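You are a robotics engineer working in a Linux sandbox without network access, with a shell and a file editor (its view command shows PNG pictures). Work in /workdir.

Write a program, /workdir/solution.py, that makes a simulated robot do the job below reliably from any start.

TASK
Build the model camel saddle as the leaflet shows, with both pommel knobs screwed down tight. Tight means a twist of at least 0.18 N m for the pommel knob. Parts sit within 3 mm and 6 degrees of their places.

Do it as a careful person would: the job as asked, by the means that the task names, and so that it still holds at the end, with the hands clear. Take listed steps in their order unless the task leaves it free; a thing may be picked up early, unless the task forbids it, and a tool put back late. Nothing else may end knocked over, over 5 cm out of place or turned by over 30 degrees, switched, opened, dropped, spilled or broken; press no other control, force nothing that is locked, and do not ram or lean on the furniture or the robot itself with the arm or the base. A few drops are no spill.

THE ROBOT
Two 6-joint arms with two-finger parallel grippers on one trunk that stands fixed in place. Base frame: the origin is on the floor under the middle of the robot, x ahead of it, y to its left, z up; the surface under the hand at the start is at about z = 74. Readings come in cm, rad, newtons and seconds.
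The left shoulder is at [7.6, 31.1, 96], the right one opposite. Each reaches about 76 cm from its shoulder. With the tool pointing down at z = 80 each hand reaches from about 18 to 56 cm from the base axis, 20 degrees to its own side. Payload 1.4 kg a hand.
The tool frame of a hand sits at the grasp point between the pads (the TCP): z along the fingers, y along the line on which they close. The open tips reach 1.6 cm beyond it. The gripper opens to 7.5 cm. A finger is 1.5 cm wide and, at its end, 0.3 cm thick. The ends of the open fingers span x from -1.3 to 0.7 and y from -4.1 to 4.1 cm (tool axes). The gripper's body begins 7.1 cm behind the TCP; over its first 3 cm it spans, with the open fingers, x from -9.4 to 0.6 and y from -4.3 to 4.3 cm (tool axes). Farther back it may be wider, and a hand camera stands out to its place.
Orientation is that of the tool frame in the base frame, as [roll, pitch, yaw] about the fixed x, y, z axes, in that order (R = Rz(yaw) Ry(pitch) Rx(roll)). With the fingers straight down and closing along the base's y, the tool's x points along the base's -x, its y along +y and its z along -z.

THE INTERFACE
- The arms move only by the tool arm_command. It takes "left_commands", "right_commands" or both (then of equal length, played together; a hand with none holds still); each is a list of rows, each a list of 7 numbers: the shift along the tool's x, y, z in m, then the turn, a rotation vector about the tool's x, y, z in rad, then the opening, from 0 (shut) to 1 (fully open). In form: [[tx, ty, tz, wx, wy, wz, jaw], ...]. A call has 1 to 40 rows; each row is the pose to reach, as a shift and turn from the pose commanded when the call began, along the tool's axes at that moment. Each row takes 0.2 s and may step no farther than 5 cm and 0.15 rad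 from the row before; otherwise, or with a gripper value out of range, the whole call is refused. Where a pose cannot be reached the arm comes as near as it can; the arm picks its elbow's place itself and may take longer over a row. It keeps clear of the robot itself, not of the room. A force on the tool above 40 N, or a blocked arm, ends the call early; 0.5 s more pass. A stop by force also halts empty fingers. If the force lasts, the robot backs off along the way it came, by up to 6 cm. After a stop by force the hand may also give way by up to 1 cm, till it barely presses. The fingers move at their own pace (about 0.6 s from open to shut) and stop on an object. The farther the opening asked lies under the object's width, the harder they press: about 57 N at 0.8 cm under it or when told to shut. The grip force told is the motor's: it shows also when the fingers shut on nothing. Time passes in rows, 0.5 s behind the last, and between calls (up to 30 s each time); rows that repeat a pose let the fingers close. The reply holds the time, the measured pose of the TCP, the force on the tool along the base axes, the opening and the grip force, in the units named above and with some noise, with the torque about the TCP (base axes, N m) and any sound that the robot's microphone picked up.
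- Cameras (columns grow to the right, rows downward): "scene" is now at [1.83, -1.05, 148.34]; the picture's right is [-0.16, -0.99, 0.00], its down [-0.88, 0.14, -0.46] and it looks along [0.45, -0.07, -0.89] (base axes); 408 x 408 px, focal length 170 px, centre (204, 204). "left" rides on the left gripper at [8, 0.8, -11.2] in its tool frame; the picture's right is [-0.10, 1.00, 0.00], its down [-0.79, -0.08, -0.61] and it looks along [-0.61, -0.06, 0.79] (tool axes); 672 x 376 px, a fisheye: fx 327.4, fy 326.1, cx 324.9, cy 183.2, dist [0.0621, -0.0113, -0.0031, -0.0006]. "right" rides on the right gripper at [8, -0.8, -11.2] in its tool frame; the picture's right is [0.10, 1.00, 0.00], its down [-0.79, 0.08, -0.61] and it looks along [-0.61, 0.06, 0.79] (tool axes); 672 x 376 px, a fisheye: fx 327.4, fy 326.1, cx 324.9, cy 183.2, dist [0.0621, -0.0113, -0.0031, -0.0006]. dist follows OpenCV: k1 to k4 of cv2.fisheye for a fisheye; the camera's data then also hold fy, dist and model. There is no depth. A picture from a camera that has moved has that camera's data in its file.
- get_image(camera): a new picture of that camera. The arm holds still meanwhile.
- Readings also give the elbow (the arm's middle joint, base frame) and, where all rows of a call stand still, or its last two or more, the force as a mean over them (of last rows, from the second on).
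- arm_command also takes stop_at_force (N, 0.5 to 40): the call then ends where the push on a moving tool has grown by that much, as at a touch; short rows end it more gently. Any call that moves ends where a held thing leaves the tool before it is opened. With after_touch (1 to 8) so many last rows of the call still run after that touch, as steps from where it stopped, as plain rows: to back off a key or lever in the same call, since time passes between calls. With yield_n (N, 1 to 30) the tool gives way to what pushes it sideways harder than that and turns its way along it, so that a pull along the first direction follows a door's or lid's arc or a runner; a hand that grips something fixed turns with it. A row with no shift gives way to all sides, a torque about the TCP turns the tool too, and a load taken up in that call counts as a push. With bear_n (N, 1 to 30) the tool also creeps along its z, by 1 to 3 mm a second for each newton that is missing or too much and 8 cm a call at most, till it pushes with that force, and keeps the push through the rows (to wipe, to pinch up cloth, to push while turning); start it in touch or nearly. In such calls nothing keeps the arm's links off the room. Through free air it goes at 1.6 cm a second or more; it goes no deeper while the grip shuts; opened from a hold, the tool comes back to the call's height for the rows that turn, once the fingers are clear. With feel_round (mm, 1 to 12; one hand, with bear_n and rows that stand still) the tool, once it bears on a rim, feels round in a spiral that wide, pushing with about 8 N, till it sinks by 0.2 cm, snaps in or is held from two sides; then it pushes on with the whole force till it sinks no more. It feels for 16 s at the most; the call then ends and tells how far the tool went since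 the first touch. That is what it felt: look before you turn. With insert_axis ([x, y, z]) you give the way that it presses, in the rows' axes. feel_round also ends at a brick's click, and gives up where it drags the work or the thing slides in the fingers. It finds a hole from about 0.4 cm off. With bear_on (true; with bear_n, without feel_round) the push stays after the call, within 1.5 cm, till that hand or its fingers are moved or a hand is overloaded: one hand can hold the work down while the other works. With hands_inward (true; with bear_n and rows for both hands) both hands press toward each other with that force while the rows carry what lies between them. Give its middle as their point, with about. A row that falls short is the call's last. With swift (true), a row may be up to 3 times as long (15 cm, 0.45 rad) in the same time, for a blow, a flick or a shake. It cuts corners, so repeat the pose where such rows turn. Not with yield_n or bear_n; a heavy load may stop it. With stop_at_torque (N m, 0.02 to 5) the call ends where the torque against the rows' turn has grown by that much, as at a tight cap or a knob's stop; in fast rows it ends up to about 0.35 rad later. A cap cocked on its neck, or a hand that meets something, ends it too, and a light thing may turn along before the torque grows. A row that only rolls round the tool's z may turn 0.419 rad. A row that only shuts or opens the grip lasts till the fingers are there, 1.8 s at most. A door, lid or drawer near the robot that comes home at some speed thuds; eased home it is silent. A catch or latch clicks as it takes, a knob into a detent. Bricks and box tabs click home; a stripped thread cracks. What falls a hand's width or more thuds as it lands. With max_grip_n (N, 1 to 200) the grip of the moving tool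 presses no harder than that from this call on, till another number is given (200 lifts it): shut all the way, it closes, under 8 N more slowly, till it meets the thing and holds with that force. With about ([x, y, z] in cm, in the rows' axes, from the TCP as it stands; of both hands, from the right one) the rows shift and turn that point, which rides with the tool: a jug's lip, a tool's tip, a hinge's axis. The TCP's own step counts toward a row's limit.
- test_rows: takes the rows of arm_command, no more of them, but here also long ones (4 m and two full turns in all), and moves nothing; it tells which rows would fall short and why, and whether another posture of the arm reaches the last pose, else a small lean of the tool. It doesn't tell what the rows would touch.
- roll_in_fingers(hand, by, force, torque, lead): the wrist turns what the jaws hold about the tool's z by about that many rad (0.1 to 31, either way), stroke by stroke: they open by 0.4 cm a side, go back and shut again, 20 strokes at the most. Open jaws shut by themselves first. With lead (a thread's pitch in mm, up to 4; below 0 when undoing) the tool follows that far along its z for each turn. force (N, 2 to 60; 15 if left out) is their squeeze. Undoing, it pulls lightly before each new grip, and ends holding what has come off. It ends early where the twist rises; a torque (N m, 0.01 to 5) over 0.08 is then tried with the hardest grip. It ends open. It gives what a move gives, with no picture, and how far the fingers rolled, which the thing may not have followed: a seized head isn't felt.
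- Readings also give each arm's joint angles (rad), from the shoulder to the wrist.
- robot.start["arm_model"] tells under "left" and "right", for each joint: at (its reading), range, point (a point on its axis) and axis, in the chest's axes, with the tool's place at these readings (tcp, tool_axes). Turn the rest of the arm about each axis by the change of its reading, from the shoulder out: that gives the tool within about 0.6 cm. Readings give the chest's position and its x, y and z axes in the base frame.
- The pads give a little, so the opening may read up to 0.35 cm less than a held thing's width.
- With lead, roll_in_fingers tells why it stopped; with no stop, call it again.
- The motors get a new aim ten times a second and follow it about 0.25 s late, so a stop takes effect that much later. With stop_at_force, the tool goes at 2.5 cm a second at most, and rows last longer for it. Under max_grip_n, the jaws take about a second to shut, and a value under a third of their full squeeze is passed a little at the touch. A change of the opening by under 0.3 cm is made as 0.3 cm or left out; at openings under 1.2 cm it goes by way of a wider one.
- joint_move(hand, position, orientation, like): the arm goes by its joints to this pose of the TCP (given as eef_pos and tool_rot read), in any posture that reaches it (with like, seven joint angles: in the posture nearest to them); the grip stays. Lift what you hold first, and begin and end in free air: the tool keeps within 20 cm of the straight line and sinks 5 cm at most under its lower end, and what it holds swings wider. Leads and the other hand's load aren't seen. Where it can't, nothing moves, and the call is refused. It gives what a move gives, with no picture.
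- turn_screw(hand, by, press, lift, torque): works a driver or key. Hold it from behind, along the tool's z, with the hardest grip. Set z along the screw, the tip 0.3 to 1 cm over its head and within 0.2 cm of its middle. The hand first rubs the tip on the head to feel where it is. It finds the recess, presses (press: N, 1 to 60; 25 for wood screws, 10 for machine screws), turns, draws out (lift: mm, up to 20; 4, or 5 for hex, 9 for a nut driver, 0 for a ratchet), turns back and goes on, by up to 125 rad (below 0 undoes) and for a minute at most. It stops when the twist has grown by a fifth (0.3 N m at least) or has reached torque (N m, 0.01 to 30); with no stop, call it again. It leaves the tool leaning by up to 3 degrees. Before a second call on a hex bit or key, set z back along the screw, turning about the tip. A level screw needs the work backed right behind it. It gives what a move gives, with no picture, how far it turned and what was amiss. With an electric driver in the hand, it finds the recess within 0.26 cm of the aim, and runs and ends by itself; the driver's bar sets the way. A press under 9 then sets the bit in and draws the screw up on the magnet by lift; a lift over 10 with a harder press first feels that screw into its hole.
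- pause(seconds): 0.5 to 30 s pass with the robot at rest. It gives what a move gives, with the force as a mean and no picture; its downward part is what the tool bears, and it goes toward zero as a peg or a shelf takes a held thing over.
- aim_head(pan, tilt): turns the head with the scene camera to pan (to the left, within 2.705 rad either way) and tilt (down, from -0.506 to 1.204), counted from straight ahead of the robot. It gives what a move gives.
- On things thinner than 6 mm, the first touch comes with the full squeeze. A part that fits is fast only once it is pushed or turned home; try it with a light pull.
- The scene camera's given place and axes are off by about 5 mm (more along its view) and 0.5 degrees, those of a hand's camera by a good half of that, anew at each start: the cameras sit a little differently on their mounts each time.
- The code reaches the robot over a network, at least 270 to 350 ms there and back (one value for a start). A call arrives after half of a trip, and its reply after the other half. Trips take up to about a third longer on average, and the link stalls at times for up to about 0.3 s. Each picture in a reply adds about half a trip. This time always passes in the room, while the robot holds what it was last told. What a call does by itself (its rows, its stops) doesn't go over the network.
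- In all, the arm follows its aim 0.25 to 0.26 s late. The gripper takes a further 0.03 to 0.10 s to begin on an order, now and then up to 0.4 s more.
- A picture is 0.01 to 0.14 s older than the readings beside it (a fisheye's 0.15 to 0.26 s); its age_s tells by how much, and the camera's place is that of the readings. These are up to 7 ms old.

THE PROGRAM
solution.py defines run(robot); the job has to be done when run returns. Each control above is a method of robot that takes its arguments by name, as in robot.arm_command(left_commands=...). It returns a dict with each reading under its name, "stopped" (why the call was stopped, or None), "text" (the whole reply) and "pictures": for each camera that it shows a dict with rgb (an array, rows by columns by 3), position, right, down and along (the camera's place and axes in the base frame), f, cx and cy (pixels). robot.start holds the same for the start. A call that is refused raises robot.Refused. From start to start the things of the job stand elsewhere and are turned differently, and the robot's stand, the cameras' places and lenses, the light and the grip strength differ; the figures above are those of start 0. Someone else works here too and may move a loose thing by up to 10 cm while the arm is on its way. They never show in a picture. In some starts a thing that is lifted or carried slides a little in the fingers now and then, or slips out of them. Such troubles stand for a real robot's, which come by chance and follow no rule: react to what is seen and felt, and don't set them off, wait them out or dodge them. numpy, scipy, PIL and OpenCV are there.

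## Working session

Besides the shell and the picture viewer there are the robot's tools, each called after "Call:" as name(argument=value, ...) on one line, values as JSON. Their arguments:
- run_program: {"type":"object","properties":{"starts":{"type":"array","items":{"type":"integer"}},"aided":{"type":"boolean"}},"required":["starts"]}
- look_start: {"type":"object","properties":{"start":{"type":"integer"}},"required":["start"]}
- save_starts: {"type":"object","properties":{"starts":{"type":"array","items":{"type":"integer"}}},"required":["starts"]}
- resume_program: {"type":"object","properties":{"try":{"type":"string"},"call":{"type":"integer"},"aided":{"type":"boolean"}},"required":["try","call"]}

Start 0 reads:
time_s: 0.0
left_eef_pos: [25.62, 47.04, 96.02]
left_tool_rot: [3.122, -0.004, -3.136]
left_contact_force: [0.6, 0.3, 0.2]
left_torque: [0.02, 0.0, -0.03]
left_width: 7.49
left_grip_force: 0.2
left_joint angles: [-0.609, 0.082, 0.0, 1.819, 1.232, 1.588, -0.602]
left_elbow: [9.4, 32.41, 122.28]
right_eef_pos: [26.66, -45.58, 96.06]
right_tool_rot: [-3.135, -0.004, 3.14]
right_contact_force: [0.1, 0.1, 0.1]
right_torque: [-0.02, -0.01, 0.0]
right_width: 7.49
right_grip_force: 0.0
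right_joint angles: [-0.552, 0.089, 0.0, 1.808, 1.243, 1.58, -0.55]
right_elbow: [9.7, -32.3, 122.3]
chest position: [0.01, 0.01, 96.0]
chest axes: [[1.0, 0.0, 0.0], [0.0, 1.0, 0.0], [0.0, 0.0, 1.0]]
head pan, tilt: [-0.162, 1.094]
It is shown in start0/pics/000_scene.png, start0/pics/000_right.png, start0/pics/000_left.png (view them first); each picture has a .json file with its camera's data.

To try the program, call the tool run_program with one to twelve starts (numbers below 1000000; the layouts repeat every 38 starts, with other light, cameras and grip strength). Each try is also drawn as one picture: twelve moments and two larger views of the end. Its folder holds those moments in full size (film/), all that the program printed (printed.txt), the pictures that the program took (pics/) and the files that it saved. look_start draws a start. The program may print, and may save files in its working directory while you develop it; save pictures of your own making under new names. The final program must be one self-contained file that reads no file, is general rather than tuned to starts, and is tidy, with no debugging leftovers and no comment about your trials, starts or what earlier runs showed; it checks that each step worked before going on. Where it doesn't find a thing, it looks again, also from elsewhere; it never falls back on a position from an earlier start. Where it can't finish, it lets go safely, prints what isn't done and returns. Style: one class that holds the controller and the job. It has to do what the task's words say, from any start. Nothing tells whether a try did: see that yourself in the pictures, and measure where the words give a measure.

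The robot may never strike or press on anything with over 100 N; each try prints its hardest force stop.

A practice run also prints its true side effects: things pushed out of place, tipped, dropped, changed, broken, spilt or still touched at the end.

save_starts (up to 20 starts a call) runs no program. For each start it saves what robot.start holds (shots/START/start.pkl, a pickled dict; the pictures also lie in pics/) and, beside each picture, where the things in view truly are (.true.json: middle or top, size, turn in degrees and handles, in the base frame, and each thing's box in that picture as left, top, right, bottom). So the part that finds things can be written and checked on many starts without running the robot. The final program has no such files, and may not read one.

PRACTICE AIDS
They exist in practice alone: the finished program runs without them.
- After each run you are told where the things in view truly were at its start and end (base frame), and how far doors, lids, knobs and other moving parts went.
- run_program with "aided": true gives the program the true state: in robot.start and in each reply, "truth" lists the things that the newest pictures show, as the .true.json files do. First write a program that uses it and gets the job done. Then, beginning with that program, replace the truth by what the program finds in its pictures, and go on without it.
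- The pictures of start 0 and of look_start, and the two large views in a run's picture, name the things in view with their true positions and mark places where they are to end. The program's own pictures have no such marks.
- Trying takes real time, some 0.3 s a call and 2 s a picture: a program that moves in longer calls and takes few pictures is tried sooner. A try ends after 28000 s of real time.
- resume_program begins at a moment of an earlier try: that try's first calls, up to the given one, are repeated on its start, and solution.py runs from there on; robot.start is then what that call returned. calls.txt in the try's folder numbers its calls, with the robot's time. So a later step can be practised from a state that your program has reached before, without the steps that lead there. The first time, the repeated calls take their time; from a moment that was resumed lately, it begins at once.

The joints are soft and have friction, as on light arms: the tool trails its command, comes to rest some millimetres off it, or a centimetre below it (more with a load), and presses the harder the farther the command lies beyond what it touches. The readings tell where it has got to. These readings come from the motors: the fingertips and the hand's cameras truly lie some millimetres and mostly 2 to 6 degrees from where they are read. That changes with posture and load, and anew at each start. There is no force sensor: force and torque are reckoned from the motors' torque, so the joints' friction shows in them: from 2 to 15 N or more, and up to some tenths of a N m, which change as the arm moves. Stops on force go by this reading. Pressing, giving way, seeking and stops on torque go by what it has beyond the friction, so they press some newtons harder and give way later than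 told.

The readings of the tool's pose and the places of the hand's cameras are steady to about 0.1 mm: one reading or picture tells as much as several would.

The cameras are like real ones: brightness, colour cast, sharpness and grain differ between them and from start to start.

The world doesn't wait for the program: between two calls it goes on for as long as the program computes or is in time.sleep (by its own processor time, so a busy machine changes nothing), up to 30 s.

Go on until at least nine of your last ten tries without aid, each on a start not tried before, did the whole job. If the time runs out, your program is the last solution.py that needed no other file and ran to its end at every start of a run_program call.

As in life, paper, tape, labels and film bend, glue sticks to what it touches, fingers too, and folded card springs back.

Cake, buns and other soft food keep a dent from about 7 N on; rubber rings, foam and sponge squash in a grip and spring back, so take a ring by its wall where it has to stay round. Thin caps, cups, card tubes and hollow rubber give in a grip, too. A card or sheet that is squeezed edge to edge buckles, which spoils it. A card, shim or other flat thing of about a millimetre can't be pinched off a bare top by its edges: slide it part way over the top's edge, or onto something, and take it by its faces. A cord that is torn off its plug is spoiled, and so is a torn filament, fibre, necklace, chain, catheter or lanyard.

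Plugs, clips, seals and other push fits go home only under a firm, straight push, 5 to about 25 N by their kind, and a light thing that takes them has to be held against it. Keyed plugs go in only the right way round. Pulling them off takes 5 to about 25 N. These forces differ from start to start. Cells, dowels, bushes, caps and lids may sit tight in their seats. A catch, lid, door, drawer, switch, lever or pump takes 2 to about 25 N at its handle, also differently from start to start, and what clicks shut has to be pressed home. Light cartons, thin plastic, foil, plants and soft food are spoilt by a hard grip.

```bash
cd /workdir; ls -laR . | head -50; cat start0/pics/*.json; nproc; free -g; python3 -c "import cv2, scipy, numpy; print(cv2.__version__, scipy.__version__, numpy.__version__)"; pip list 2>/dev/null
```

```text
.:
total 16
drwxr-xr-x  4 agent agent 4096 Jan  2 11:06 .
drwxr-xr-x 22 root  root  4096 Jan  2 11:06 ..
drwxr-xr-x  2 agent agent 4096 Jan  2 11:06 pics
drwxr-xr-x  3 agent agent 4096 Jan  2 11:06 start0

./pics:
total 8
drwxr-xr-x 2 agent agent 4096 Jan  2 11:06 .
drwxr-xr-x 4 agent agent 4096 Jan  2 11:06 ..

./start0:
total 12
drwxr-xr-x 3 agent agent 4096 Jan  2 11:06 .
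drwxr-xr-x 4 agent agent 4096 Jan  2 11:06 ..
drwxr-xr-x 2 agent agent 4096 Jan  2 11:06 pics

./start0/pics:
total 980
drwxr-xr-x 2 agent agent   4096 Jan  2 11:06 .
drwxr-xr-x 3 agent agent   4096 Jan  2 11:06 ..
-rw-r--r-- 1 agent agent    275 Jan  1  1970 000_left.json
-rw-r--r-- 1 agent agent 362722 Jan  1  1970 000_left.png
-rw-r--r-- 1 agent agent    276 Jan  1  1970 000_right.json
-rw-r--r-- 1 agent agent 390379 Jan  1  1970 000_right.png
-rw-r--r-- 1 agent agent    195 Jan  1  1970 000_scene.json
-rw-r--r-- 1 agent agent 225190 Jan  1  1970 000_scene.png
{"position": [17.58, 47.63, 107.17], "right": [0.0907, 0.9957, 0.0176], "down": [0.7902, -0.0827, 0.6072], "along": [0.6061, -0.0412, -0.7944], "f": 327.4, "cx": 324.9, "cy": 183.2, "fy": 326.1, "dist": [0.0621, -0.0113, -0.0031, -0.0006], "model": "fisheye", "age_s": 0.195}{"position": [18.73, -46.36, 107.33], "right": [-0.0964, 0.9954, -0.0075], "down": [0.7897, 0.0812, 0.6081], "along": [0.6059, 0.0527, -0.7938], "f": 327.4, "cx": 324.9, "cy": 183.2, "fy": 326.1, "dist": [0.0621, -0.0113, -0.0031, -0.0006], "model": "fisheye", "age_s": 0.232}{"position": [1.83, -1.05, 148.34], "right": [-0.1611, -0.9869, 0.0], "down": [-0.8769, 0.1432, -0.4589], "along": [0.4529, -0.074, -0.8885], "f": 169.8, "cx": 204.0, "cy": 204.0, "age_s": 0.024}2
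               total        used        free      shared  buff/cache   available
Mem:               3           0           3           0           0           3
Swap:              0           0           0
4.12.0 1.16.1 2.3.5
```

View /workdir/start0/pics/000_scene.png

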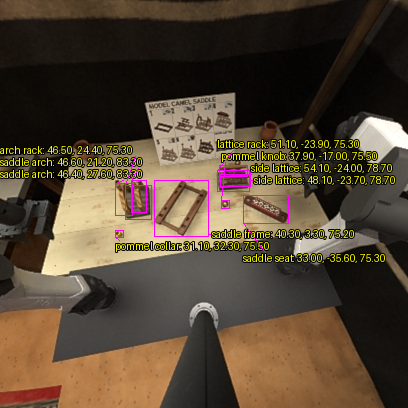

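View /workdir/start0/pics/000_right.png

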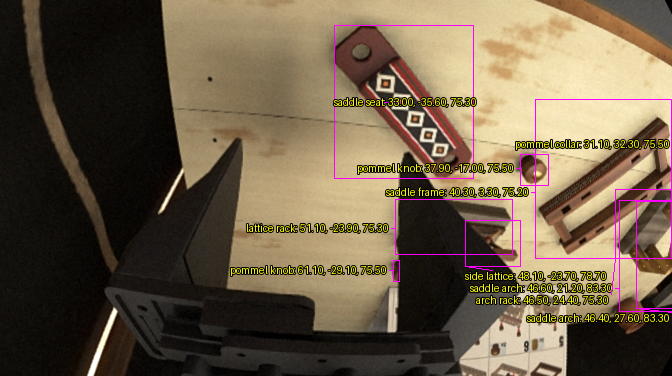

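View /workdir/start0/pics/000_left.png

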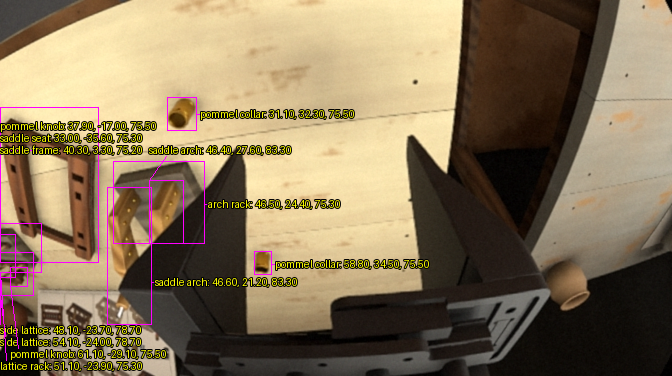

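Call:
save_starts(starts=[0,1,2,3,4,5,6,7,8,9,10,11,12,13,14,15,16,17,18,19])

```text
shots/0: start.pkl, pics/000_scene.true.json, pics/000_right.true.json, pics/000_left.true.json
shots/1: start.pkl, pics/000_scene.true.json, pics/000_right.true.json, pics/000_left.true.json
shots/2: start.pkl, pics/000_scene.true.json, pics/000_right.true.json, pics/000_left.true.json
shots/3: start.pkl, pics/000_scene.true.json, pics/000_right.true.json, pics/000_left.true.json
shots/4: start.pkl, pics/000_scene.true.json, pics/000_right.true.json, pics/000_left.true.json
shots/5: start.pkl, pics/000_scene.true.json, pics/000_right.true.json, pics/000_left.true.json
shots/6: start.pkl, pics/000_scene.true.json, pics/000_right.true.json, pics/000_left.true.json
shots/7: start.pkl, pics/000_scene.true.json, pics/000_right.true.json, pics/000_left.true.json
shots/8: start.pkl, pics/000_scene.true.json, pics/000_right.true.json, pics/000_left.true.json
shots/9: start.pkl, pics/000_scene.true.json, pics/000_right.true.json, pics/000_left.true.json
shots/10: start.pkl, pics/000_scene.true.json, pics/000_right.true.json, pics/000_left.true.json
shots/11: start.pkl, pics/000_scene.true.json, pics/000_right.true.json, pics/000_left.true.json
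shots/12: start.pkl, pics/000_scene.true.json, pics/000_right.true.json, pics/000_left.true.json
shots/13: start.pkl, pics/000_scene.true.json, pics/000_right.true.json, pics/000_left.true.json
shots/14: start.pkl, pics/000_scene.true.json, pics/000_right.true.json, pics/000_left.true.json
shots/15: start.pkl, pics/000_scene.true.json, pics/000_right.true.json, pics/000_left.true.json
shots/16: start.pkl, pics/000_scene.true.json, pics/000_right.true.json, pics/000_left.true.json
shots/17: start.pkl, pics/000_scene.true.json, pics/000_right.true.json, pics/000_left.true.json
shots/18: start.pkl, pics/000_scene.true.json, pics/000_right.true.json, pics/000_left.true.json
shots/19: start.pkl, pics/000_scene.true.json, pics/000_right.true.json, pics/000_left.true.json
```

Call:
look_start(start=1)

```text
time_s: 0.0
left_eef_pos: [30.93, 12.43, 96.24]
left_tool_rot: [-3.135, 0.0, 3.14]
left_contact_force: [0.4, 0.3, -0.9]
left_torque: [0.03, -0.03, -0.04]
left_width: 7.5
left_grip_force: 0.2
left_joint angles: [0.538, 0.265, 0.0, 1.593, 1.279, 1.564, 0.534]
left_elbow: [13.69, 25.38, 121.51]
right_eef_pos: [25.86, -46.55, 98.58]
right_tool_rot: [-3.136, -0.004, -3.141]
right_contact_force: [-0.2, 0.0, 0.0]
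right_torque: [0.02, -0.02, 0.0]
right_width: 7.5
right_grip_force: 0.2
right_joint angles: [-0.595, 0.08, 0.0, 1.719, 1.34, 1.578, -0.595]
right_elbow: [9.39, -32.29, 122.31]
chest position: [-0.01, -0.01, 95.99]
chest axes: [[1.0, 0.0, 0.0], [0.0, 1.0, 0.0], [0.0, 0.0, 1.0]]
head pan, tilt: [-0.044, 1.175]
pictures: runs/002_start1/pics/000_scene.png, runs/002_start1/pics/000_right.png, runs/002_start1/pics/000_left.png
```

```bash
cd /workdir; ls -R . | head -80
```

```text
.:
pics
runs
shots
start0

./pics:

./runs:
002_start1

./runs/002_start1:
pics

./runs/002_start1/pics:
000_left.json
000_left.png
000_right.json
000_right.png
000_scene.json
000_scene.png

./shots:
0
1
10
11
12
13
14
15
16
17
18
19
2
3
4
5
6
7
8
9

./shots/0:
pics
start.pkl

./shots/0/pics:
000_left.json
000_left.png
000_left.true.json
000_right.json
000_right.png
000_right.true.json
000_scene.json
000_scene.png
000_scene.true.json

./shots/1:
pics
start.pkl

./shots/1/pics:
000_left.json
000_left.png
000_left.true.json
000_right.json
000_right.png
000_right.true.json
000_scene.json
000_scene.png
000_scene.true.json

./shots/10:
pics
start.pkl

./shots/10/pics:
000_left.json
```

```bash
cd /workdir; cat shots/0/pics/000_scene.true.json; echo; cat shots/0/pics/000_left.true.json; python3 -c "
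import pickle
d=pickle.load(open('shots/0/start.pkl','rb'))
for k,v in d.items():
    if k=='pictures':
        for c,p in v.items(): print(c,{a:(b if a!='rgb' else b.shape) for a,b in p.items()})
    else: print(k,repr(v))
"
```

```text
{"time_s": 0.0, "things": [{"name": "saddle frame", "centre": [40.3, 3.3, 75.2], "size": [25.0, 15.2, 2.4], "yaw": 144.0, "tilt": 0, "foot_top_z": [74.0, 76.4], "box": [154, 180, 208, 236]}, {"name": "saddle arch", "centre": [46.4, 27.6, 83.3], "size": [1.8, 14.4, 16.5], "yaw": -88.0, "tilt": 0, "foot_top_z": [75.1, 91.6], "box": [115, 183, 132, 215]}, {"name": "side lattice", "centre": [48.1, -23.7, 78.7], "size": [13.6, 1.3, 7.3], "yaw": -93.0, "tilt": 0, "foot_top_z": [75.1, 82.4], "box": [220, 174, 250, 186]}, {"name": "pommel collar", "centre": [31.1, 32.3, 75.5], "size": [2.3, 2.3, 3.0], "yaw": 114.0, "tilt": 0, "foot_top_z": [74.0, 77.0], "box": [115, 230, 123, 237]}, {"name": "saddle arch", "centre": [46.6, 21.2, 83.3], "size": [1.8, 14.4, 16.5], "yaw": -88.0, "tilt": 0, "foot_top_z": [75.1, 91.6], "box": [131, 180, 146, 212]}, {"name": "side lattice", "centre": [54.1, -24.0, 78.7], "size": [13.6, 1.3, 7.3], "yaw": -93.0, "tilt": 0, "foot_top_z": [75.1, 82.4], "box": [219, 165, 247, 176]}, {"name": "pommel collar", "centre": [58.8, 34.5, 75.5], "size": [2.3, 2.3, 3.0], "yaw": 44.0, "tilt": 0, "foot_top_z": [74.0, 77.0]}, {"name": "saddle seat", "centre": [33.0, -35.6, 75.3], "size": [21.6, 5.4, 2.7], "yaw": -131.0, "tilt": 0, "foot_top_z": [74.0, 76.7], "box": [243, 195, 288, 223]}, {"name": "pommel knob", "centre": [61.1, -29.1, 75.5], "size": [3.4, 3.4, 3.1], "yaw": 164.0, "tilt": 0, "foot_top_z": [74.0, 77.1]}, {"name": "pommel knob", "centre": [37.9, -17.0, 75.5], "size": [3.4, 3.4, 3.1], "yaw": -143.0, "tilt": 0, "foot_top_z":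 [74.0, 77.1], "box": [221, 200, 229, 208]}, {"name": "arch rack", "centre": [46.5, 24.4, 75.3], "size": [11.0, 16.0, 2.6], "yaw": -88.0, "tilt": 0, "foot_top_z": [74.0, 76.6], "box": [125, 185, 151, 219]}, {"name": "lattice rack", "centre": [51.1, -23.9, 75.3], "size": [15.0, 10.0, 2.6], "yaw": -93.0, "tilt": 0, "foot_top_z": [74.0, 76.6], "box": [217, 170, 249, 191]}]}
{"time_s": 0.0, "things": [{"name": "saddle frame", "centre": [40.3, 3.3, 75.2], "size": [25.0, 15.2, 2.4], "yaw": 144.0, "tilt": 0, "foot_top_z": [74.0, 76.4], "box": [0, 107, 98, 262]}, {"name": "saddle arch", "centre": [46.4, 27.6, 83.3], "size": [1.8, 14.4, 16.5], "yaw": -88.0, "tilt": 0, "foot_top_z": [75.1, 91.6], "box": [149, 180, 183, 243]}, {"name": "side lattice", "centre": [48.1, -23.7, 78.7], "size": [13.6, 1.3, 7.3], "yaw": -93.0, "tilt": 0, "foot_top_z": [75.1, 82.4], "box": [-39, 234, 15, 277]}, {"name": "pommel collar", "centre": [31.1, 32.3, 75.5], "size": [2.3, 2.3, 3.0], "yaw": 114.0, "tilt": 0, "foot_top_z": [74.0, 77.0], "box": [167, 97, 196, 130]}, {"name": "saddle arch", "centre": [46.6, 21.2, 83.3], "size": [1.8, 14.4, 16.5], "yaw": -88.0, "tilt": 0, "foot_top_z": [75.1, 91.6], "box": [107, 187, 151, 324]}, {"name": "side lattice", "centre": [54.1, -24.0, 78.7], "size": [13.6, 1.3, 7.3], "yaw": -93.0, "tilt": 0, "foot_top_z": [75.1, 82.4], "box": [-23, 252, 33, 295]}, {"name": "pommel collar", "centre": [58.8, 34.5, 75.5], "size": [2.3, 2.3, 3.0], "yaw": 44.0, "tilt": 0, "foot_top_z": [74.0, 77.0], "box": [254, 251, 271, 274]}, {"name": "saddle seat", "centre": [33.0, -35.6, 75.3], "size": [21.6, 5.4, 2.7], "yaw": -131.0, "tilt": 0, "foot_top_z": [74.0, 76.7], "box": [-66, 180, -30, 219]}, {"name": "pommel knob", "centre": [61.1, -29.1, 75.5], "size": [3.4, 3.4, 3.1], "yaw": 164.0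, "tilt": 0, "foot_top_z": [74.0, 77.1], "box": [10, 267, 27, 286]}, {"name": "pommel knob", "centre": [37.9, -17.0, 75.5], "size": [3.4, 3.4, 3.1], "yaw": -143.0, "tilt": 0, "foot_top_z": [74.0, 77.1], "box": [-30, 192, -11, 214]}, {"name": "arch rack", "centre": [46.5, 24.4, 75.3], "size": [11.0, 16.0, 2.6], "yaw": -88.0, "tilt": 0, "foot_top_z": [74.0, 76.6], "box": [113, 161, 204, 243]}, {"name": "lattice rack", "centre": [51.1, -23.9, 75.3], "size": [15.0, 10.0, 2.6], "yaw": -93.0, "tilt": 0, "foot_top_z": [74.0, 76.6], "box": [-29, 223, 41, 272]}]}stopped None
text 'time_s: 0.0\nleft_eef_pos: [25.62, 47.04, 96.02]\nleft_tool_rot: [3.122, -0.004, -3.136]\nleft_contact_force: [0.6, 0.3, 0.2]\nleft_torque: [0.02, 0.0, -0.03]\nleft_width: 7.49\nleft_grip_force: 0.2\nleft_joint angles: [-0.609, 0.082, 0.0, 1.819, 1.232, 1.588, -0.602]\nleft_elbow: [9.4, 32.41, 122.28]\nright_eef_pos: [26.66, -45.58, 96.06]\nright_tool_rot: [-3.135, -0.004, 3.14]\nright_contact_force: [0.1, 0.1, 0.1]\nright_torque: [-0.02, -0.01, 0.0]\nright_width: 7.49\nright_grip_force: 0.0\nright_joint angles: [-0.552, 0.089, 0.0, 1.808, 1.243, 1.58, -0.55]\nright_elbow: [9.7, -32.3, 122.3]\nchest position: [0.01, 0.01, 96.0]\nchest axes: [[1.0, 0.0, 0.0], [0.0, 1.0, 0.0], [0.0, 0.0, 1.0]]\nhead pan, tilt: [-0.162, 1.094]'
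time_s 0.0
left_eef_pos [25.62, 47.04, 96.02]
left_tool_rot [3.122, -0.004, -3.136]
left_contact_force [0.6, 0.3, 0.2]
left_torque [0.02, 0.0, -0.03]
left_width 7.49
left_grip_force 0.2
left_joint angles [-0.609, 0.082, 0.0, 1.819, 1.232, 1.588, -0.602]
left_elbow [9.4, 32.41, 122.28]
right_eef_pos [26.66, -45.58, 96.06]
right_tool_rot [-3.135, -0.004, 3.14]
right_contact_force [0.1, 0.1, 0.1]
right_torque [-0.02, -0.01, 0.0]
right_width 7.49
right_grip_force 0.0
right_joint angles [-0.552, 0.089, 0.0, 1.808, 1.243, 1.58, -0.55]
right_elbow [9.7, -32.3, 122.3]
chest position [0.01, 0.01, 96.0]
chest axes [[1.0, 0.0, 0.0], [0.0, 1.0, 0.0], [0.0, 0.0, 1.0]]
head pan, tilt [-0.162, 1.094]
scene {'position': array([  1.83,  -1.05, 148.34]), 'right': array([-0.1611, -0.9869,  0.    ]), 'down': array([-0.8769,  0.1432, -0.4589]), 'along': array([ 0.4529, -0.074 , -0.8885]), 'f': 169.8, 'cx': 204.0, 'cy': 204.0, 'age_s': 0.024, 'rgb': (408, 408, 3)}
right {'position': array([ 18.73, -46.36, 107.33]), 'right': array([-0.0964,  0.9954, -0.0075]), 'down': array([0.7897, 0.0812, 0.6081]), 'along': array([ 0.6059,  0.0527, -0.7938]), 'f': 327.4, 'cx': 324.9, 'cy': 183.2, 'fy': 326.1, 'dist': array([ 0.0621, -0.0113, -0.0031, -0.0006]), 'model': 'fisheye', 'age_s': 0.232, 'rgb': (376, 672, 3)}
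left {'position': array([ 17.58,  47.63, 107.17]), 'right': array([0.0907, 0.9957, 0.0176]), 'down': array([ 0.7902, -0.0827,  0.6072]), 'along': array([ 0.6061, -0.0412, -0.7944]), 'f': 327.4, 'cx': 324.9, 'cy': 183.2, 'fy': 326.1, 'dist': array([ 0.0621, -0.0113, -0.0031, -0.0006]), 'model': 'fisheye', 'age_s': 0.195, 'rgb': (376, 672, 3)}
arm_model {'left': {'at': [-0.60842, 0.08255, 0.0, 1.81881, 1.23308, 1.58825, -0.60284], 'range': [[-2.58309, 3.01942], [-1.53589, 2.05949], [0.0, 0.0], [0.03491, 3.05433], [-1.53589, 1.53589], [0.03491, 3.10669], [-2.05949, 2.05949]], 'point': [[6.0, 30.0, -4.09], [7.64, 31.14, 0.0], [7.64, 31.14, 0.0], [9.43, 32.39, 26.31], [30.04, 46.74, 24.03], [33.33, 49.03, 16.66], [30.07, 46.84, 13.1]], 'axis': [[0.0, 0.0, -1.0], [-0.5716, 0.8206, 0.0], [0.0, 0.0, 0.0], [-0.5716, 0.8206, 0.0], [-0.5716, 0.8206, 0.0], [0.8205, 0.5716, 0.0072], [0.0041, -0.0185, 0.9998]], 'slides': [False, False, False, False, False, False, False], 'tcp': [25.62, 47.06, 0.02], 'tool_axes': [[-1.0, -0.0057, 0.004], [-0.0056, 0.9998, 0.0185], [-0.0041, 0.0185, -0.9998]]}, 'right': {'at': [-0.55152, 0.08919, 0.0, 1.80903, 1.2425, 1.57882, -0.54908], 'range': [[-2.58309, 3.01942], [-1.53589, 2.05949], [0.0, 0.0], [0.03491, 3.05433], [-1.53589, 1.53589], [0.03491, 3.10669], [-2.05949, 2.05949]], 'point': [[6.0, -30.0, -4.09], [7.7, -31.05, 0.0], [7.7, -31.05, 0.0], [9.71, -32.28, 26.3], [31.11, -45.44, 24.1], [34.48, -47.52, 16.7], [31.1, -45.48, 13.17]], 'axis': [[0.0, 0.0, 1.0], [0.524, 0.8517, 0.0], [0.0, 0.0, 0.0], [0.524, 0.8517, 0.0], [0.524, 0.8517, 0.0], [-0.8517, 0.524, -0.001], [-0.0034, -0.0074, -1.0]], 'slides': [False, False, False, False, False, False, False], 'tcp': [26.66, -45.56, 0.08], 'tool_axes': [[-1.0, 0.0025, 0.0033], [0.0025, 1.0, -0.0074], [-0.0034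, -0.0074, -1.0]]}}
```

```bash
cd /workdir; mkdir -p tmp; python3 -c "
from PIL import Image
im=Image.open('shots/0/pics/000_scene.png').crop((90,80,310,260)).resize((1320,1080),Image.LANCZOS); im.save('tmp/a.png')
W=Image.new('RGB',(408*4,408*3))
for i in range(12): W.paste(Image.open(f'shots/{i}/pics/000_scene.png'),(408*(i%4),408*(i//4)))
W.save('tmp/b.png')
"
```

```text
(no output)
```

View /workdir/tmp/a.png

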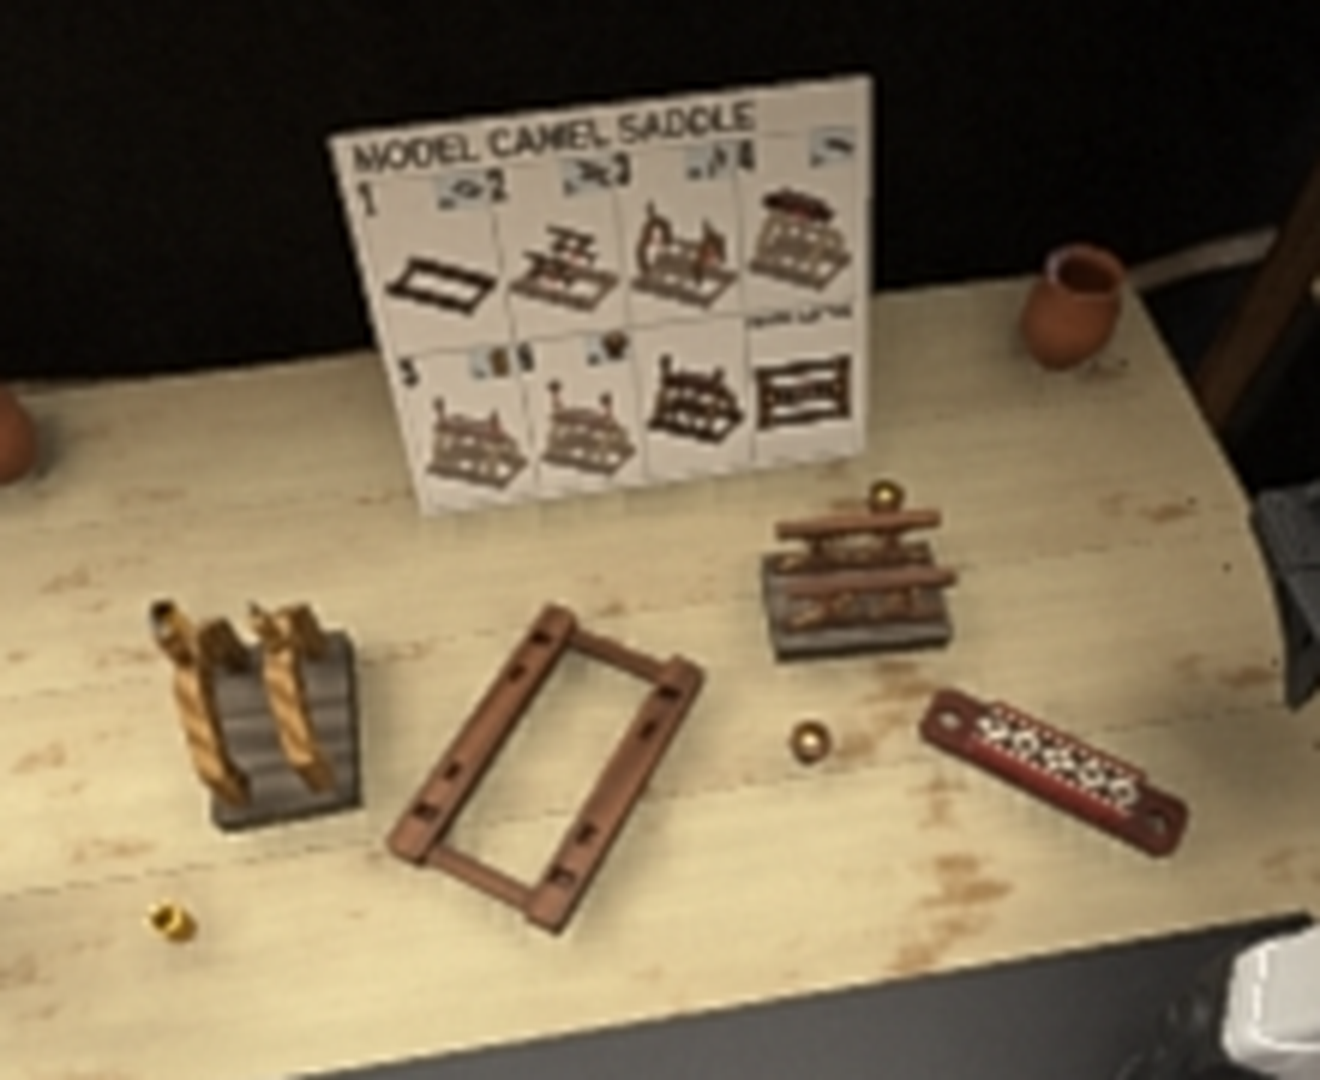

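View /workdir/tmp/b.png

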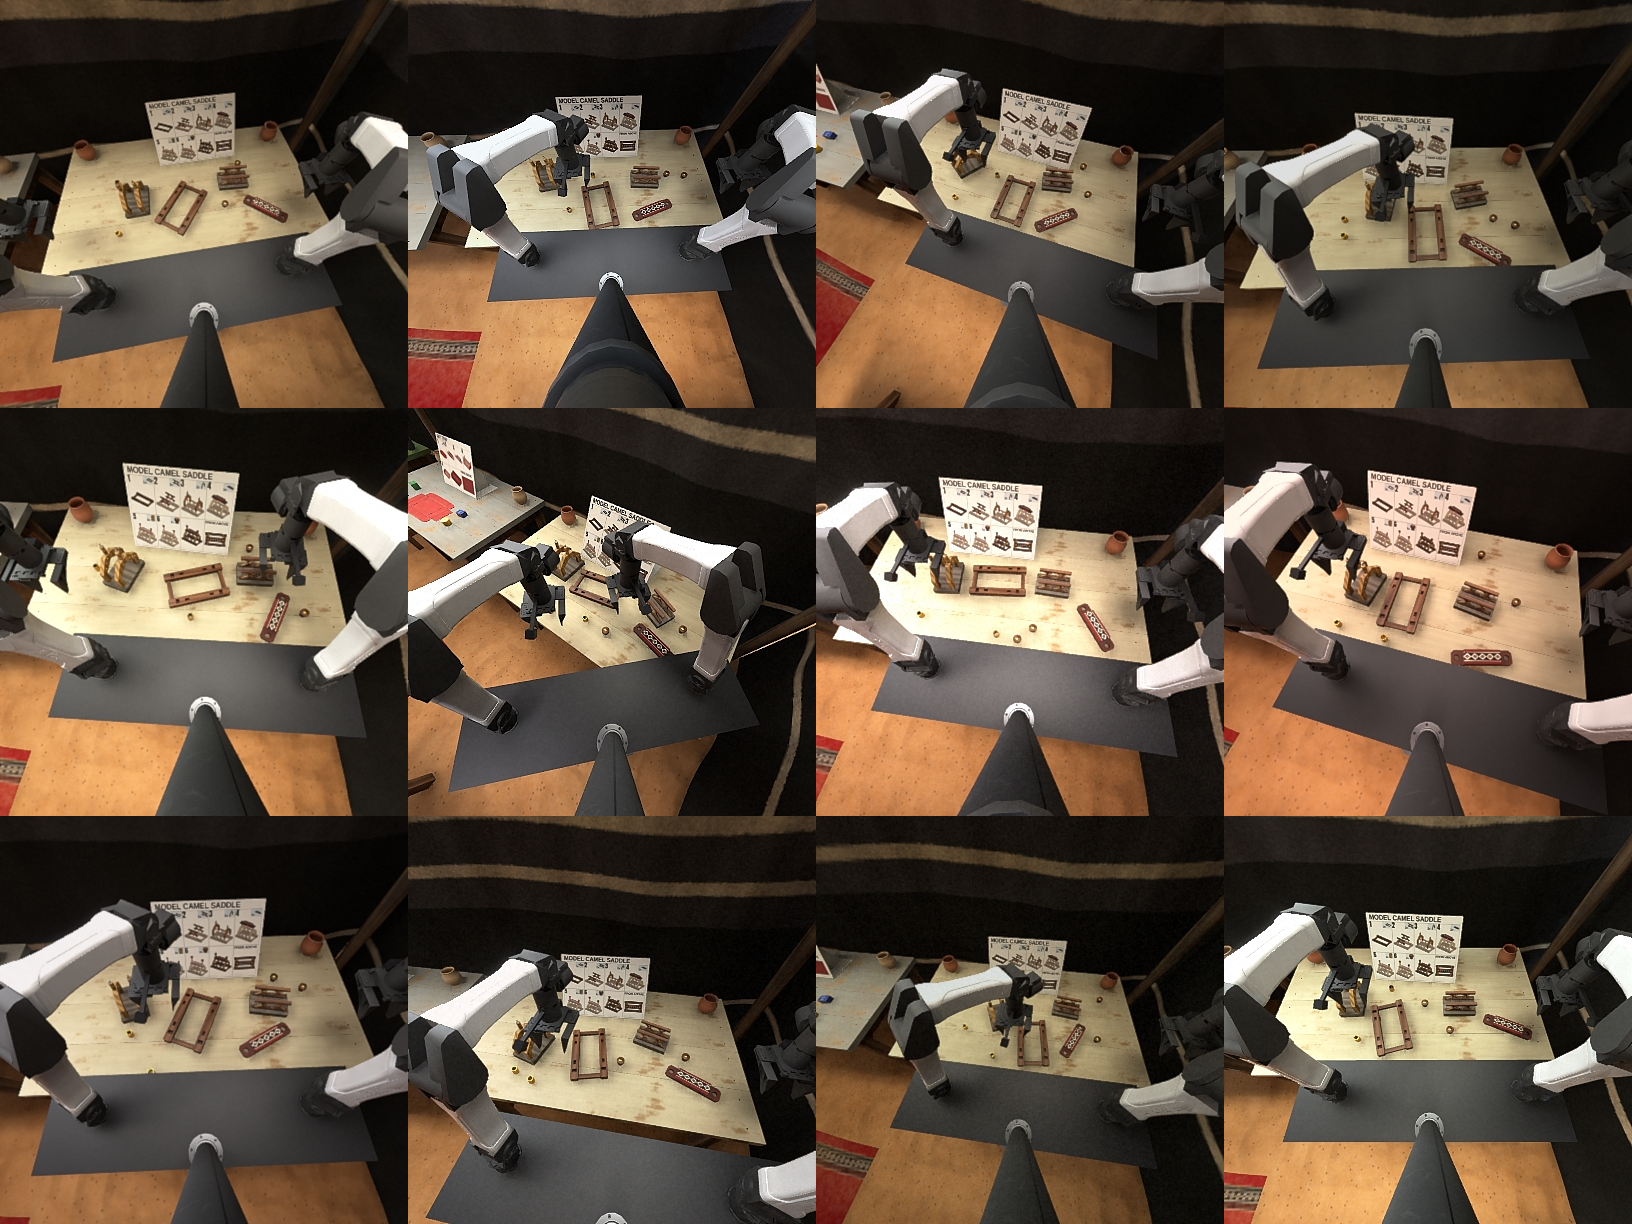

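Call:
save_starts(starts=[20,21,22,23,24,25,26,27,28,29,30,31,32,33,34,35,36,37])

```text
shots/20: start.pkl, pics/000_scene.true.json, pics/000_right.true.json, pics/000_left.true.json
shots/21: start.pkl, pics/000_scene.true.json, pics/000_right.true.json, pics/000_left.true.json
shots/22: start.pkl, pics/000_scene.true.json, pics/000_right.true.json, pics/000_left.true.json
shots/23: start.pkl, pics/000_scene.true.json, pics/000_right.true.json, pics/000_left.true.json
shots/24: start.pkl, pics/000_scene.true.json, pics/000_right.true.json, pics/000_left.true.json
shots/25: start.pkl, pics/000_scene.true.json, pics/000_right.true.json, pics/000_left.true.json
shots/26: start.pkl, pics/000_scene.true.json, pics/000_right.true.json, pics/000_left.true.json
shots/27: start.pkl, pics/000_scene.true.json, pics/000_right.true.json, pics/000_left.true.json
shots/28: start.pkl, pics/000_scene.true.json, pics/000_right.true.json, pics/000_left.true.json
shots/29: start.pkl, pics/000_scene.true.json, pics/000_right.true.json, pics/000_left.true.json
shots/30: start.pkl, pics/000_scene.true.json, pics/000_right.true.json, pics/000_left.true.json
shots/31: start.pkl, pics/000_scene.true.json, pics/000_right.true.json, pics/000_left.true.json
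shots/32: start.pkl, pics/000_scene.true.json, pics/000_right.true.json, pics/000_left.true.json
shots/33: start.pkl, pics/000_scene.true.json, pics/000_right.true.json, pics/000_left.true.json
shots/34: start.pkl, pics/000_scene.true.json, pics/000_right.true.json, pics/000_left.true.json
shots/35: start.pkl, pics/000_scene.true.json, pics/000_right.true.json, pics/000_left.true.json
shots/36: start.pkl, pics/000_scene.true.json, pics/000_right.true.json, pics/000_left.true.json
shots/37: start.pkl, pics/000_scene.true.json, pics/000_right.true.json, pics/000_left.true.json
```

```bash
cd /workdir; cat > tmp/tab.py <<'E'
import json,pickle,glob,numpy as np
for s in range(38):
    T={}
    for c in ['scene','left','right']:
        for t in json.load(open(f'shots/{s}/pics/000_{c}.true.json'))['things']:
            T[(t['name'],tuple(t['centre']))]=t
    d=pickle.load(open(f'shots/{s}/start.pkl','rb'))
    o=''
    for n in ['saddle frame','arch rack','lattice rack','saddle seat','pommel collar','pommel knob']:
        for k,t in T.items():
            if k[0]==n: o+=f" {n.split()[1 if 'rack' not in n else 0][:3]}({t['centre'][0]:.0f},{t['centre'][1]:.0f}"+(f",{t['yaw']:.0f})" if 'pommel' not in n else ')')
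    z=[t['foot_top_z'][0] for t in T.values() if t['name']=='saddle frame']
    print(s,z,d['pictures']['scene']['f'],np.round(d['pictures']['scene']['position']),o,set(k[0] for k in T)-{'saddle frame','arch rack','lattice rack','saddle seat','pommel collar','pommel knob','saddle arch','side lattice'}, set((k[0],tuple(t['size'])) for k,t in T.items()) if s<2 else '')
E
python3 tmp/tab.py
```

```text
0 [74.0] 169.8 [  2.  -1. 148.]  fra(40,3,144) arc(46,24,-88) lat(51,-24,-93) sea(33,-36,-131) col(31,32) col(59,34) kno(61,-29) kno(38,-17) set() {('side lattice', (13.6, 1.3, 7.3)), ('saddle seat', (21.6, 5.4, 2.7)), ('saddle arch', (1.8, 14.4, 16.5)), ('saddle frame', (25.0, 15.2, 2.4)), ('pommel collar', (2.3, 2.3, 3.0)), ('lattice rack', (15.0, 10.0, 2.6)), ('arch rack', (11.0, 16.0, 2.6)), ('pommel knob', (3.4, 3.4, 3.1))}
1 [74.0] 153.4 [  1.  -0. 148.]  fra(32,5,-169) arc(49,33,-79) lat(46,-20,-94) sea(28,-22,110) col(50,8) col(29,20) kno(48,-43) kno(49,-33) {'leaflet'} {('side lattice', (13.6, 1.3, 7.3)), ('leaflet', (42.0, 19.3, 26.5)), ('saddle seat', (21.6, 5.4, 2.7)), ('saddle arch', (1.8, 14.4, 16.5)), ('saddle frame', (25.0, 15.2, 2.4)), ('pommel collar', (2.3, 2.3, 3.0)), ('lattice rack', (15.0, 10.0, 2.6)), ('arch rack', (11.0, 16.0, 2.6)), ('pommel knob', (3.4, 3.4, 3.1))}
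2 [74.0] 161.5 [  1.   2. 148.]  fra(33,16,-2) arc(46,47,-126) lat(50,-2,-79) sea(30,-7,130) col(44,29) col(26,44) kno(47,-19) kno(63,-14) {'leaflet'} 
3 [74.0] 183.9 [  2.  -0. 149.]  fra(34,-1,2) arc(47,19,-98) lat(50,-21,-80) sea(25,-24,-122) col(32,33) col(40,35) kno(35,-39) kno(39,-30) {'leaflet'} 
4 [74.0] 198.8 [  1.   0. 148.]  fra(42,6,-73) arc(46,37,-108) lat(48,-18,-90) sea(30,-26,-24) col(48,49) col(28,7) kno(31,-36) kno(61,-16) set() 
5 [74.0] 179.5 [  2.  -1. 149.]  fra(58,-3,56) lat(40,-28,-159) sea(25,-23,30) col(41,4) col(49,20) kno(34,-4) kno(28,-37) set() 
6 [74.0] 190.0 [  1.   1. 148.]  fra(48,16,95) arc(47,39,-85) lat(48,-8,-92) sea(32,-27,-149) col(23,13) col(27,46) kno(22,4) kno(27,-1) {'leaflet'} 
7 [74.0] 207.4 [  2.   2. 148.]  fra(38,21,0) arc(41,39,-99) lat(45,-6,-99) sea(24,-12,-76) col(21,24) col(22,42) kno(49,-22) kno(70,-5) set() 
8 [74.0] 209.0 [  2.  -0. 148.]  fra(40,3,158) arc(48,28,-72) lat(45,-28,-99) sea(30,-24,118) col(19,18) col(34,27) kno(58,-32) kno(52,-43) {'leaflet'} 
9 [74.0] 195.3 [  3.   1. 150.]  fra(48,18,-167) arc(47,44,-105) sea(41,-26,-114) col(34,46) col(31,38) kno(52,-24) kno(45,4) set() 
10 [74.0] 153.8 [  2.   1. 149.]  fra(34,-2,-173) arc(46,18,-66) lat(56,-20,-97) sea(38,-24,-29) col(38,34) col(24,16) kno(39,-36) kno(66,-40) set() 
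11 [74.0] 175.3 [  2.  -0. 148.]  fra(34,17,-165) arc(48,36,-87) lat(45,-14,-90) sea(34,-36,-114) col(28,31) col(55,19) kno(32,-9) kno(46,2) set() 
12 [74.0] 192.2 [  3.   1. 149.]  fra(43,18,-178) arc(49,40,-97) lat(42,-19,-94) sea(48,1,-7) col(24,20) col(24,27) kno(54,-15) kno(65,-23) set() 
13 [74.0] 177.9 [  2.   2. 149.]  fra(36,-0,-44) arc(32,36,-43) sea(60,-14,-44) col(41,28) col(39,22) kno(42,-18) kno(50,15) {'leaflet'} 
14 [74.0] 194.7 [  1.   1. 148.]  fra(41,15,-106) arc(36,39,-81) lat(37,-13,-103) sea(21,2,-86) col(48,38) col(25,21) kno(39,-30) kno(66,-15) {'leaflet'} 
15 [74.0] 205.7 [  2.   0. 148.]  fra(35,9,8) arc(38,30,-71) lat(46,-16,-97) sea(36,-21,-88) col(53,23) col(21,26) kno(30,-39) kno(23,-4) {'leaflet'} 
16 [74.0] 185.8 [  2.   1. 149.]  fra(40,10,-10) arc(46,38,-75) lat(50,-17,-87) sea(33,-24,127) col(32,45) col(51,25) kno(56,-31) kno(41,-3) {'leaflet'} 
17 [74.0] 183.7 [  1.   2. 148.]  fra(39,14,27) arc(45,40,-96) lat(51,-10,-90) sea(29,-16,-102) col(31,43) col(22,45) kno(40,-7) kno(60,-11) set() 
18 [74.0] 157.8 [  3.   0. 149.]  fra(53,10,-86) arc(53,38,-67) lat(53,-14,-95) sea(34,-18,-117) col(38,13) col(28,21) kno(68,3) kno(55,-27) set() 
19 [74.0] 208.2 [  2.   0. 148.]  fra(42,6,-97) arc(38,32,-87) lat(47,-21,-61) sea(30,-20,-113) col(20,6) col(22,32) kno(42,-42) kno(60,-37) {'leaflet'} 
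20 [74.0] 160.5 [  2.   1. 149.]  fra(44,12,-90) arc(51,39,-63) sea(28,-10,-98) col(38,28) col(28,10) kno(56,-31) kno(58,-3) set() 
21 [74.0] 161.1 [  2.   2. 149.]  fra(42,20,155) arc(38,48,-82) lat(52,-6,-99) sea(36,-10,-98) col(22,28) col(22,9) kno(47,-20) kno(56,-28) {'leaflet'} 
22 [74.0] 201.0 [  2.   1. 149.]  fra(43,5,175) arc(36,28,-58) sea(40,-19,42) col(55,23) col(41,47) kno(25,-20) kno(65,-37) set() 
23 [74.0] 157.4 [  1.   1. 148.]  fra(40,8,-147) arc(44,30,-90) lat(50,-18,-92) sea(30,-23,-124) col(19,19) kno(49,-31) kno(61,-24) {'leaflet'} 
24 [74.0] 202.5 [  2.   2. 148.]  fra(42,15,-84) arc(35,38,-72) lat(41,-9,-89) sea(27,-8,-98) col(37,51) col(21,15) kno(51,-24) kno(54,-4) set() 
25 [74.0] 197.8 [  2.   1. 148.]  fra(44,6,-1) arc(37,30,-56) lat(50,-15,-105) sea(23,4,83) col(36,50) col(24,28) kno(38,-29) kno(47,-35) {'leaflet'} 
26 [74.0] 196.9 [  2.   1. 148.]  fra(49,8,-20) arc(45,30,-86) lat(54,-20,-121) sea(26,-17,-70) col(29,-1) col(52,40) kno(47,-34) kno(63,-38) set() 
27 [74.0] 202.3 [  1.   2. 148.]  fra(36,22,-33) arc(49,49,-52) lat(50,-4,-72) sea(38,-23,3) col(20,48) col(35,50) kno(33,-2) kno(57,10) set() 
28 [74.0] 168.2 [  2.   2. 149.]  fra(49,20,27) arc(51,43,-102) sea(40,-9,-86) col(51,55) col(26,27) kno(33,-15) kno(41,-28) set() 
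29 [74.0] 183.2 [  2.   0. 148.]  fra(36,8,91) arc(42,33,-73) lat(43,-18,-121) sea(26,-18,119) col(27,38) col(51,3) kno(38,-41) kno(59,-33) {'leaflet'} 
30 [74.0] 188.4 [  1.   0. 148.]  fra(45,17,74) arc(49,40,-82) lat(51,-15,-85) sea(29,-30,-83) col(27,2) col(37,40) kno(46,-31) kno(71,-6) set() 
31 [74.0] 173.2 [  2.  -0. 149.]  fra(52,8,1) arc(41,29,-85) sea(37,-35,-59) col(64,30) col(30,8) kno(41,-5) kno(36,-20) set() 
32 [74.0] 175.2 [  3.   1. 150.]  fra(48,6,0) arc(53,27,-96) sea(49,-22,-88) col(35,18) col(52,49) kno(38,-5) kno(42,-11) set() 
33 [74.0] 199.0 [  2.   1. 148.]  fra(46,7,-23) arc(48,34,-115) lat(54,-21,-98) sea(39,-20,78) col(22,23) col(33,32) kno(72,-29) kno(56,-34) set() 
34 [74.0] 156.9 [  2.   1. 148.]  fra(46,12,-118) arc(40,35,-93) lat(39,-15,-88) sea(23,-16,-102) col(26,8) kno(61,-22) kno(50,-27) {'leaflet'} 
35 [74.0] 210.9 [  2.   1. 148.]  fra(30,18,53) arc(42,44,-69) lat(50,-8,-72) sea(27,-14,-94) col(25,37) col(48,18) kno(46,-32) kno(57,-22) {'leaflet'} 
36 [74.0] 156.7 [  1.  -0. 148.]  fra(50,9,-87) arc(40,30,-94) lat(50,-14,-94) sea(31,-25,59) col(23,38) col(26,12) kno(66,-10) kno(70,-27) set() 
37 [74.0] 207.3 [  2.   1. 148.]  fra(42,9,-138) arc(54,33,-94) lat(48,-15,-82) sea(32,-20,-74) col(32,26) col(32,47) kno(75,-20) kno(41,-30) set() 
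```

```bash
cd /workdir; grep -o '{"name": "leaflet"[^}]*}' shots/{1,2,3,6,8}/pics/*.true.json; cat > tmp/base.py <<'E'
import numpy as np, cv2, pickle
from scipy.spatial.transform import Rotation as Rot
np.set_printoptions(precision=2,suppress=True,linewidth=200)
def pose(R,p):
    T=np.eye(4);T[:3,:3]=R;T[:3,3]=p;return T
def rz(a): return Rot.from_rotvec([0,0,a]).as_matrix()
def ry(a): return Rot.from_rotvec([0,a,0]).as_matrix()
def rx(a): return Rot.from_rotvec([a,0,0]).as_matrix()
DOWN=np.diag([-1.,1,-1])
def down(yaw=0,pitch=0):
    return rz(np.radians(yaw))@ry(-np.radians(pitch))@DOWN
class B:
    def __init__(s,robot):
        s.r=robot; s.last=robot.start; s.jaw={'left':1.,'right':1.}; s.log=[]; s.n=0
    def T(s,h):
        return pose(Rot.from_euler('xyz',s.last[h+'_tool_rot']).as_matrix(),s.last[h+'_eef_pos'])
    def take(s,r):
        s.last={**s.last,**r}; return r
    def move(s,h,R,p,step=3.,rstep=.12,jaw=None,hold=1,**kw):
        T=s.T(h); d=T[:3,:3].T@(np.array(p)-T[:3,3]); w=Rot.from_matrix(T[:3,:3].T@R).as_rotvec()
        n=int(max(1,np.ceil(np.linalg.norm(d)/step),np.ceil(np.linalg.norm(w)/rstep)))
        if jaw is not None: s.jaw[h]=jaw
        rows=[[*(d*(i+1)/n/100),*(w*(i+1)/n),s.jaw[h]] for i in range(n)]
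        rows+= [rows[-1]]*hold
        r=s.take(s.r.arm_command(**{h+'_commands':rows},**kw))
        T=s.T(h)
        print(h,'move',np.array(p),'err',T[:3,3]-p,np.degrees(Rot.from_matrix(T[:3,:3]@R.T).as_rotvec()),r['stopped'],r[h+'_contact_force'],r[h+'_width'],list(r['pictures']),r['time_s'])
        return r
    def pic(s,c,tag=''):
        r=s.take(s.r.get_image(camera=c))
        s.log.append(dict(tag=tag,cam=c,pic=r['pictures'][c],truth=r.get('truth'),rd={k:v for k,v in s.last.items() if k not in('pictures','truth','arm_model')}))
        return r
    def save(s): pickle.dump(s.log,open('log.pkl','wb'))
    def campose(s,h,target,dist,yaw,elev):
        # camera looks at target from dist, heading yaw, elevation below horizontal elev
        R=down(yaw,52.4-elev)
        al=R@np.array([-.61,0,.79]); al/=np.linalg.norm(al)
        c=np.array(target)-al*dist
        return R,c-R@np.array([8,0,-11.2])
E
cat tmp/base.py > solution.py; cat >> solution.py <<'E'
def run(robot):
    b=B(robot)
    print(robot.start['truth'])
    h='right'
    b.move(h,down(),[28,-30,104])
    R,p=b.campose(h,[76,-1,87],34,0,28); b.move(h,R,p); r=b.pic(h,'leaf'); print(r['text']); print(r.keys())
    for y in (-9,1,11):
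        R,p=b.campose(h,[76,y,93],25,10,28); b.move(h,R,p); b.pic(h,'leaf')
    for y in (11,1,-9):
        R,p=b.campose(h,[73,y,82],25,10,38); b.move(h,R,p); b.pic(h,'leaf')
    b.save()
E
```

```text
shots/1/pics/000_left.true.json:{"name": "leaflet", "centre": [72.6, 2.7, 87.3], "size": [42.0, 19.3, 26.5], "yaw": -90.0, "tilt": 0, "foot_top_z": [74.0, 100.5], "box": [138, 242, 449, 440]}
shots/1/pics/000_right.true.json:{"name": "leaflet", "centre": [72.6, 2.7, 87.3], "size": [42.0, 19.3, 26.5], "yaw": -90.0, "tilt": 0, "foot_top_z": [74.0, 100.5], "box": [427, 269, 628, 455]}
shots/1/pics/000_scene.true.json:{"name": "leaflet", "centre": [72.6, 2.7, 87.3], "size": [42.0, 19.3, 26.5], "yaw": -90.0, "tilt": 0, "foot_top_z": [74.0, 100.5], "box": [147, 96, 234, 158]}
shots/2/pics/000_left.true.json:{"name": "leaflet", "centre": [69.9, 13.9, 87.3], "size": [42.0, 19.3, 26.5], "yaw": -92.0, "tilt": 0, "foot_top_z": [74.0, 100.5], "box": [82, 216, 374, 427]}
shots/2/pics/000_right.true.json:{"name": "leaflet", "centre": [69.9, 13.9, 87.3], "size": [42.0, 19.3, 26.5], "yaw": -92.0, "tilt": 0, "foot_top_z": [74.0, 100.5], "box": [473, 229, 692, 446]}
shots/2/pics/000_scene.true.json:{"name": "leaflet", "centre": [69.9, 13.9, 87.3], "size": [42.0, 19.3, 26.5], "yaw": -92.0, "tilt": 0, "foot_top_z": [74.0, 100.5], "box": [182, 89, 276, 170]}
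shots/3/pics/000_left.true.json:{"name": "leaflet", "centre": [70.2, 8.5, 87.3], "size": [42.0, 19.3, 26.5], "yaw": -96.0, "tilt": 0, "foot_top_z": [74.0, 100.5], "box": [182, 236, 526, 451]}
shots/3/pics/000_right.true.json:{"name": "leaflet", "centre": [70.2, 8.5, 87.3], "size": [42.0, 19.3, 26.5], "yaw": -96.0, "tilt": 0, "foot_top_z": [74.0, 100.5], "box": [473, 224, 642, 402]}
shots/3/pics/000_scene.true.json:{"name": "leaflet", "centre": [70.2, 8.5, 87.3], "size": [42.0, 19.3, 26.5], "yaw": -96.0, "tilt": 0, "foot_top_z": [74.0, 100.5], "box": [131, 113, 229, 185]}
shots/6/pics/000_left.true.json:{"name": "leaflet", "centre": [72.4, 22.5, 87.3], "size": [42.0, 19.3, 26.5], "yaw": -90.0, "tilt": 0, "foot_top_z": [74.0, 100.5], "box": [108, 224, 395, 449]}
shots/6/pics/000_right.true.json:{"name": "leaflet", "centre": [72.4, 22.5, 87.3], "size": [42.0, 19.3, 26.5], "yaw": -90.0, "tilt": 0, "foot_top_z": [74.0, 100.5], "box": [463, 247, 685, 461]}
shots/6/pics/000_scene.true.json:{"name": "leaflet", "centre": [72.4, 22.5, 87.3], "size": [42.0, 19.3, 26.5], "yaw": -90.0, "tilt": 0, "foot_top_z": [74.0, 100.5], "box": [123, 70, 226, 152]}
shots/8/pics/000_left.true.json:{"name": "leaflet", "centre": [69.3, -4.2, 87.3], "size": [42.0, 19.3, 26.5], "yaw": -90.0, "tilt": 0, "foot_top_z": [74.0, 100.5], "box": [110, 208, 387, 423]}
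shots/8/pics/000_right.true.json:{"name": "leaflet", "centre": [69.3, -4.2, 87.3], "size": [42.0, 19.3, 26.5], "yaw": -90.0, "tilt": 0, "foot_top_z": [74.0, 100.5], "box": [419, 231, 624, 418]}
shots/8/pics/000_scene.true.json:{"name": "leaflet", "centre": [69.3, -4.2, 87.3], "size": [42.0, 19.3, 26.5], "yaw": -90.0, "tilt": 0, "foot_top_z": [74.0, 100.5], "box": [151, 83, 266, 164]}
```

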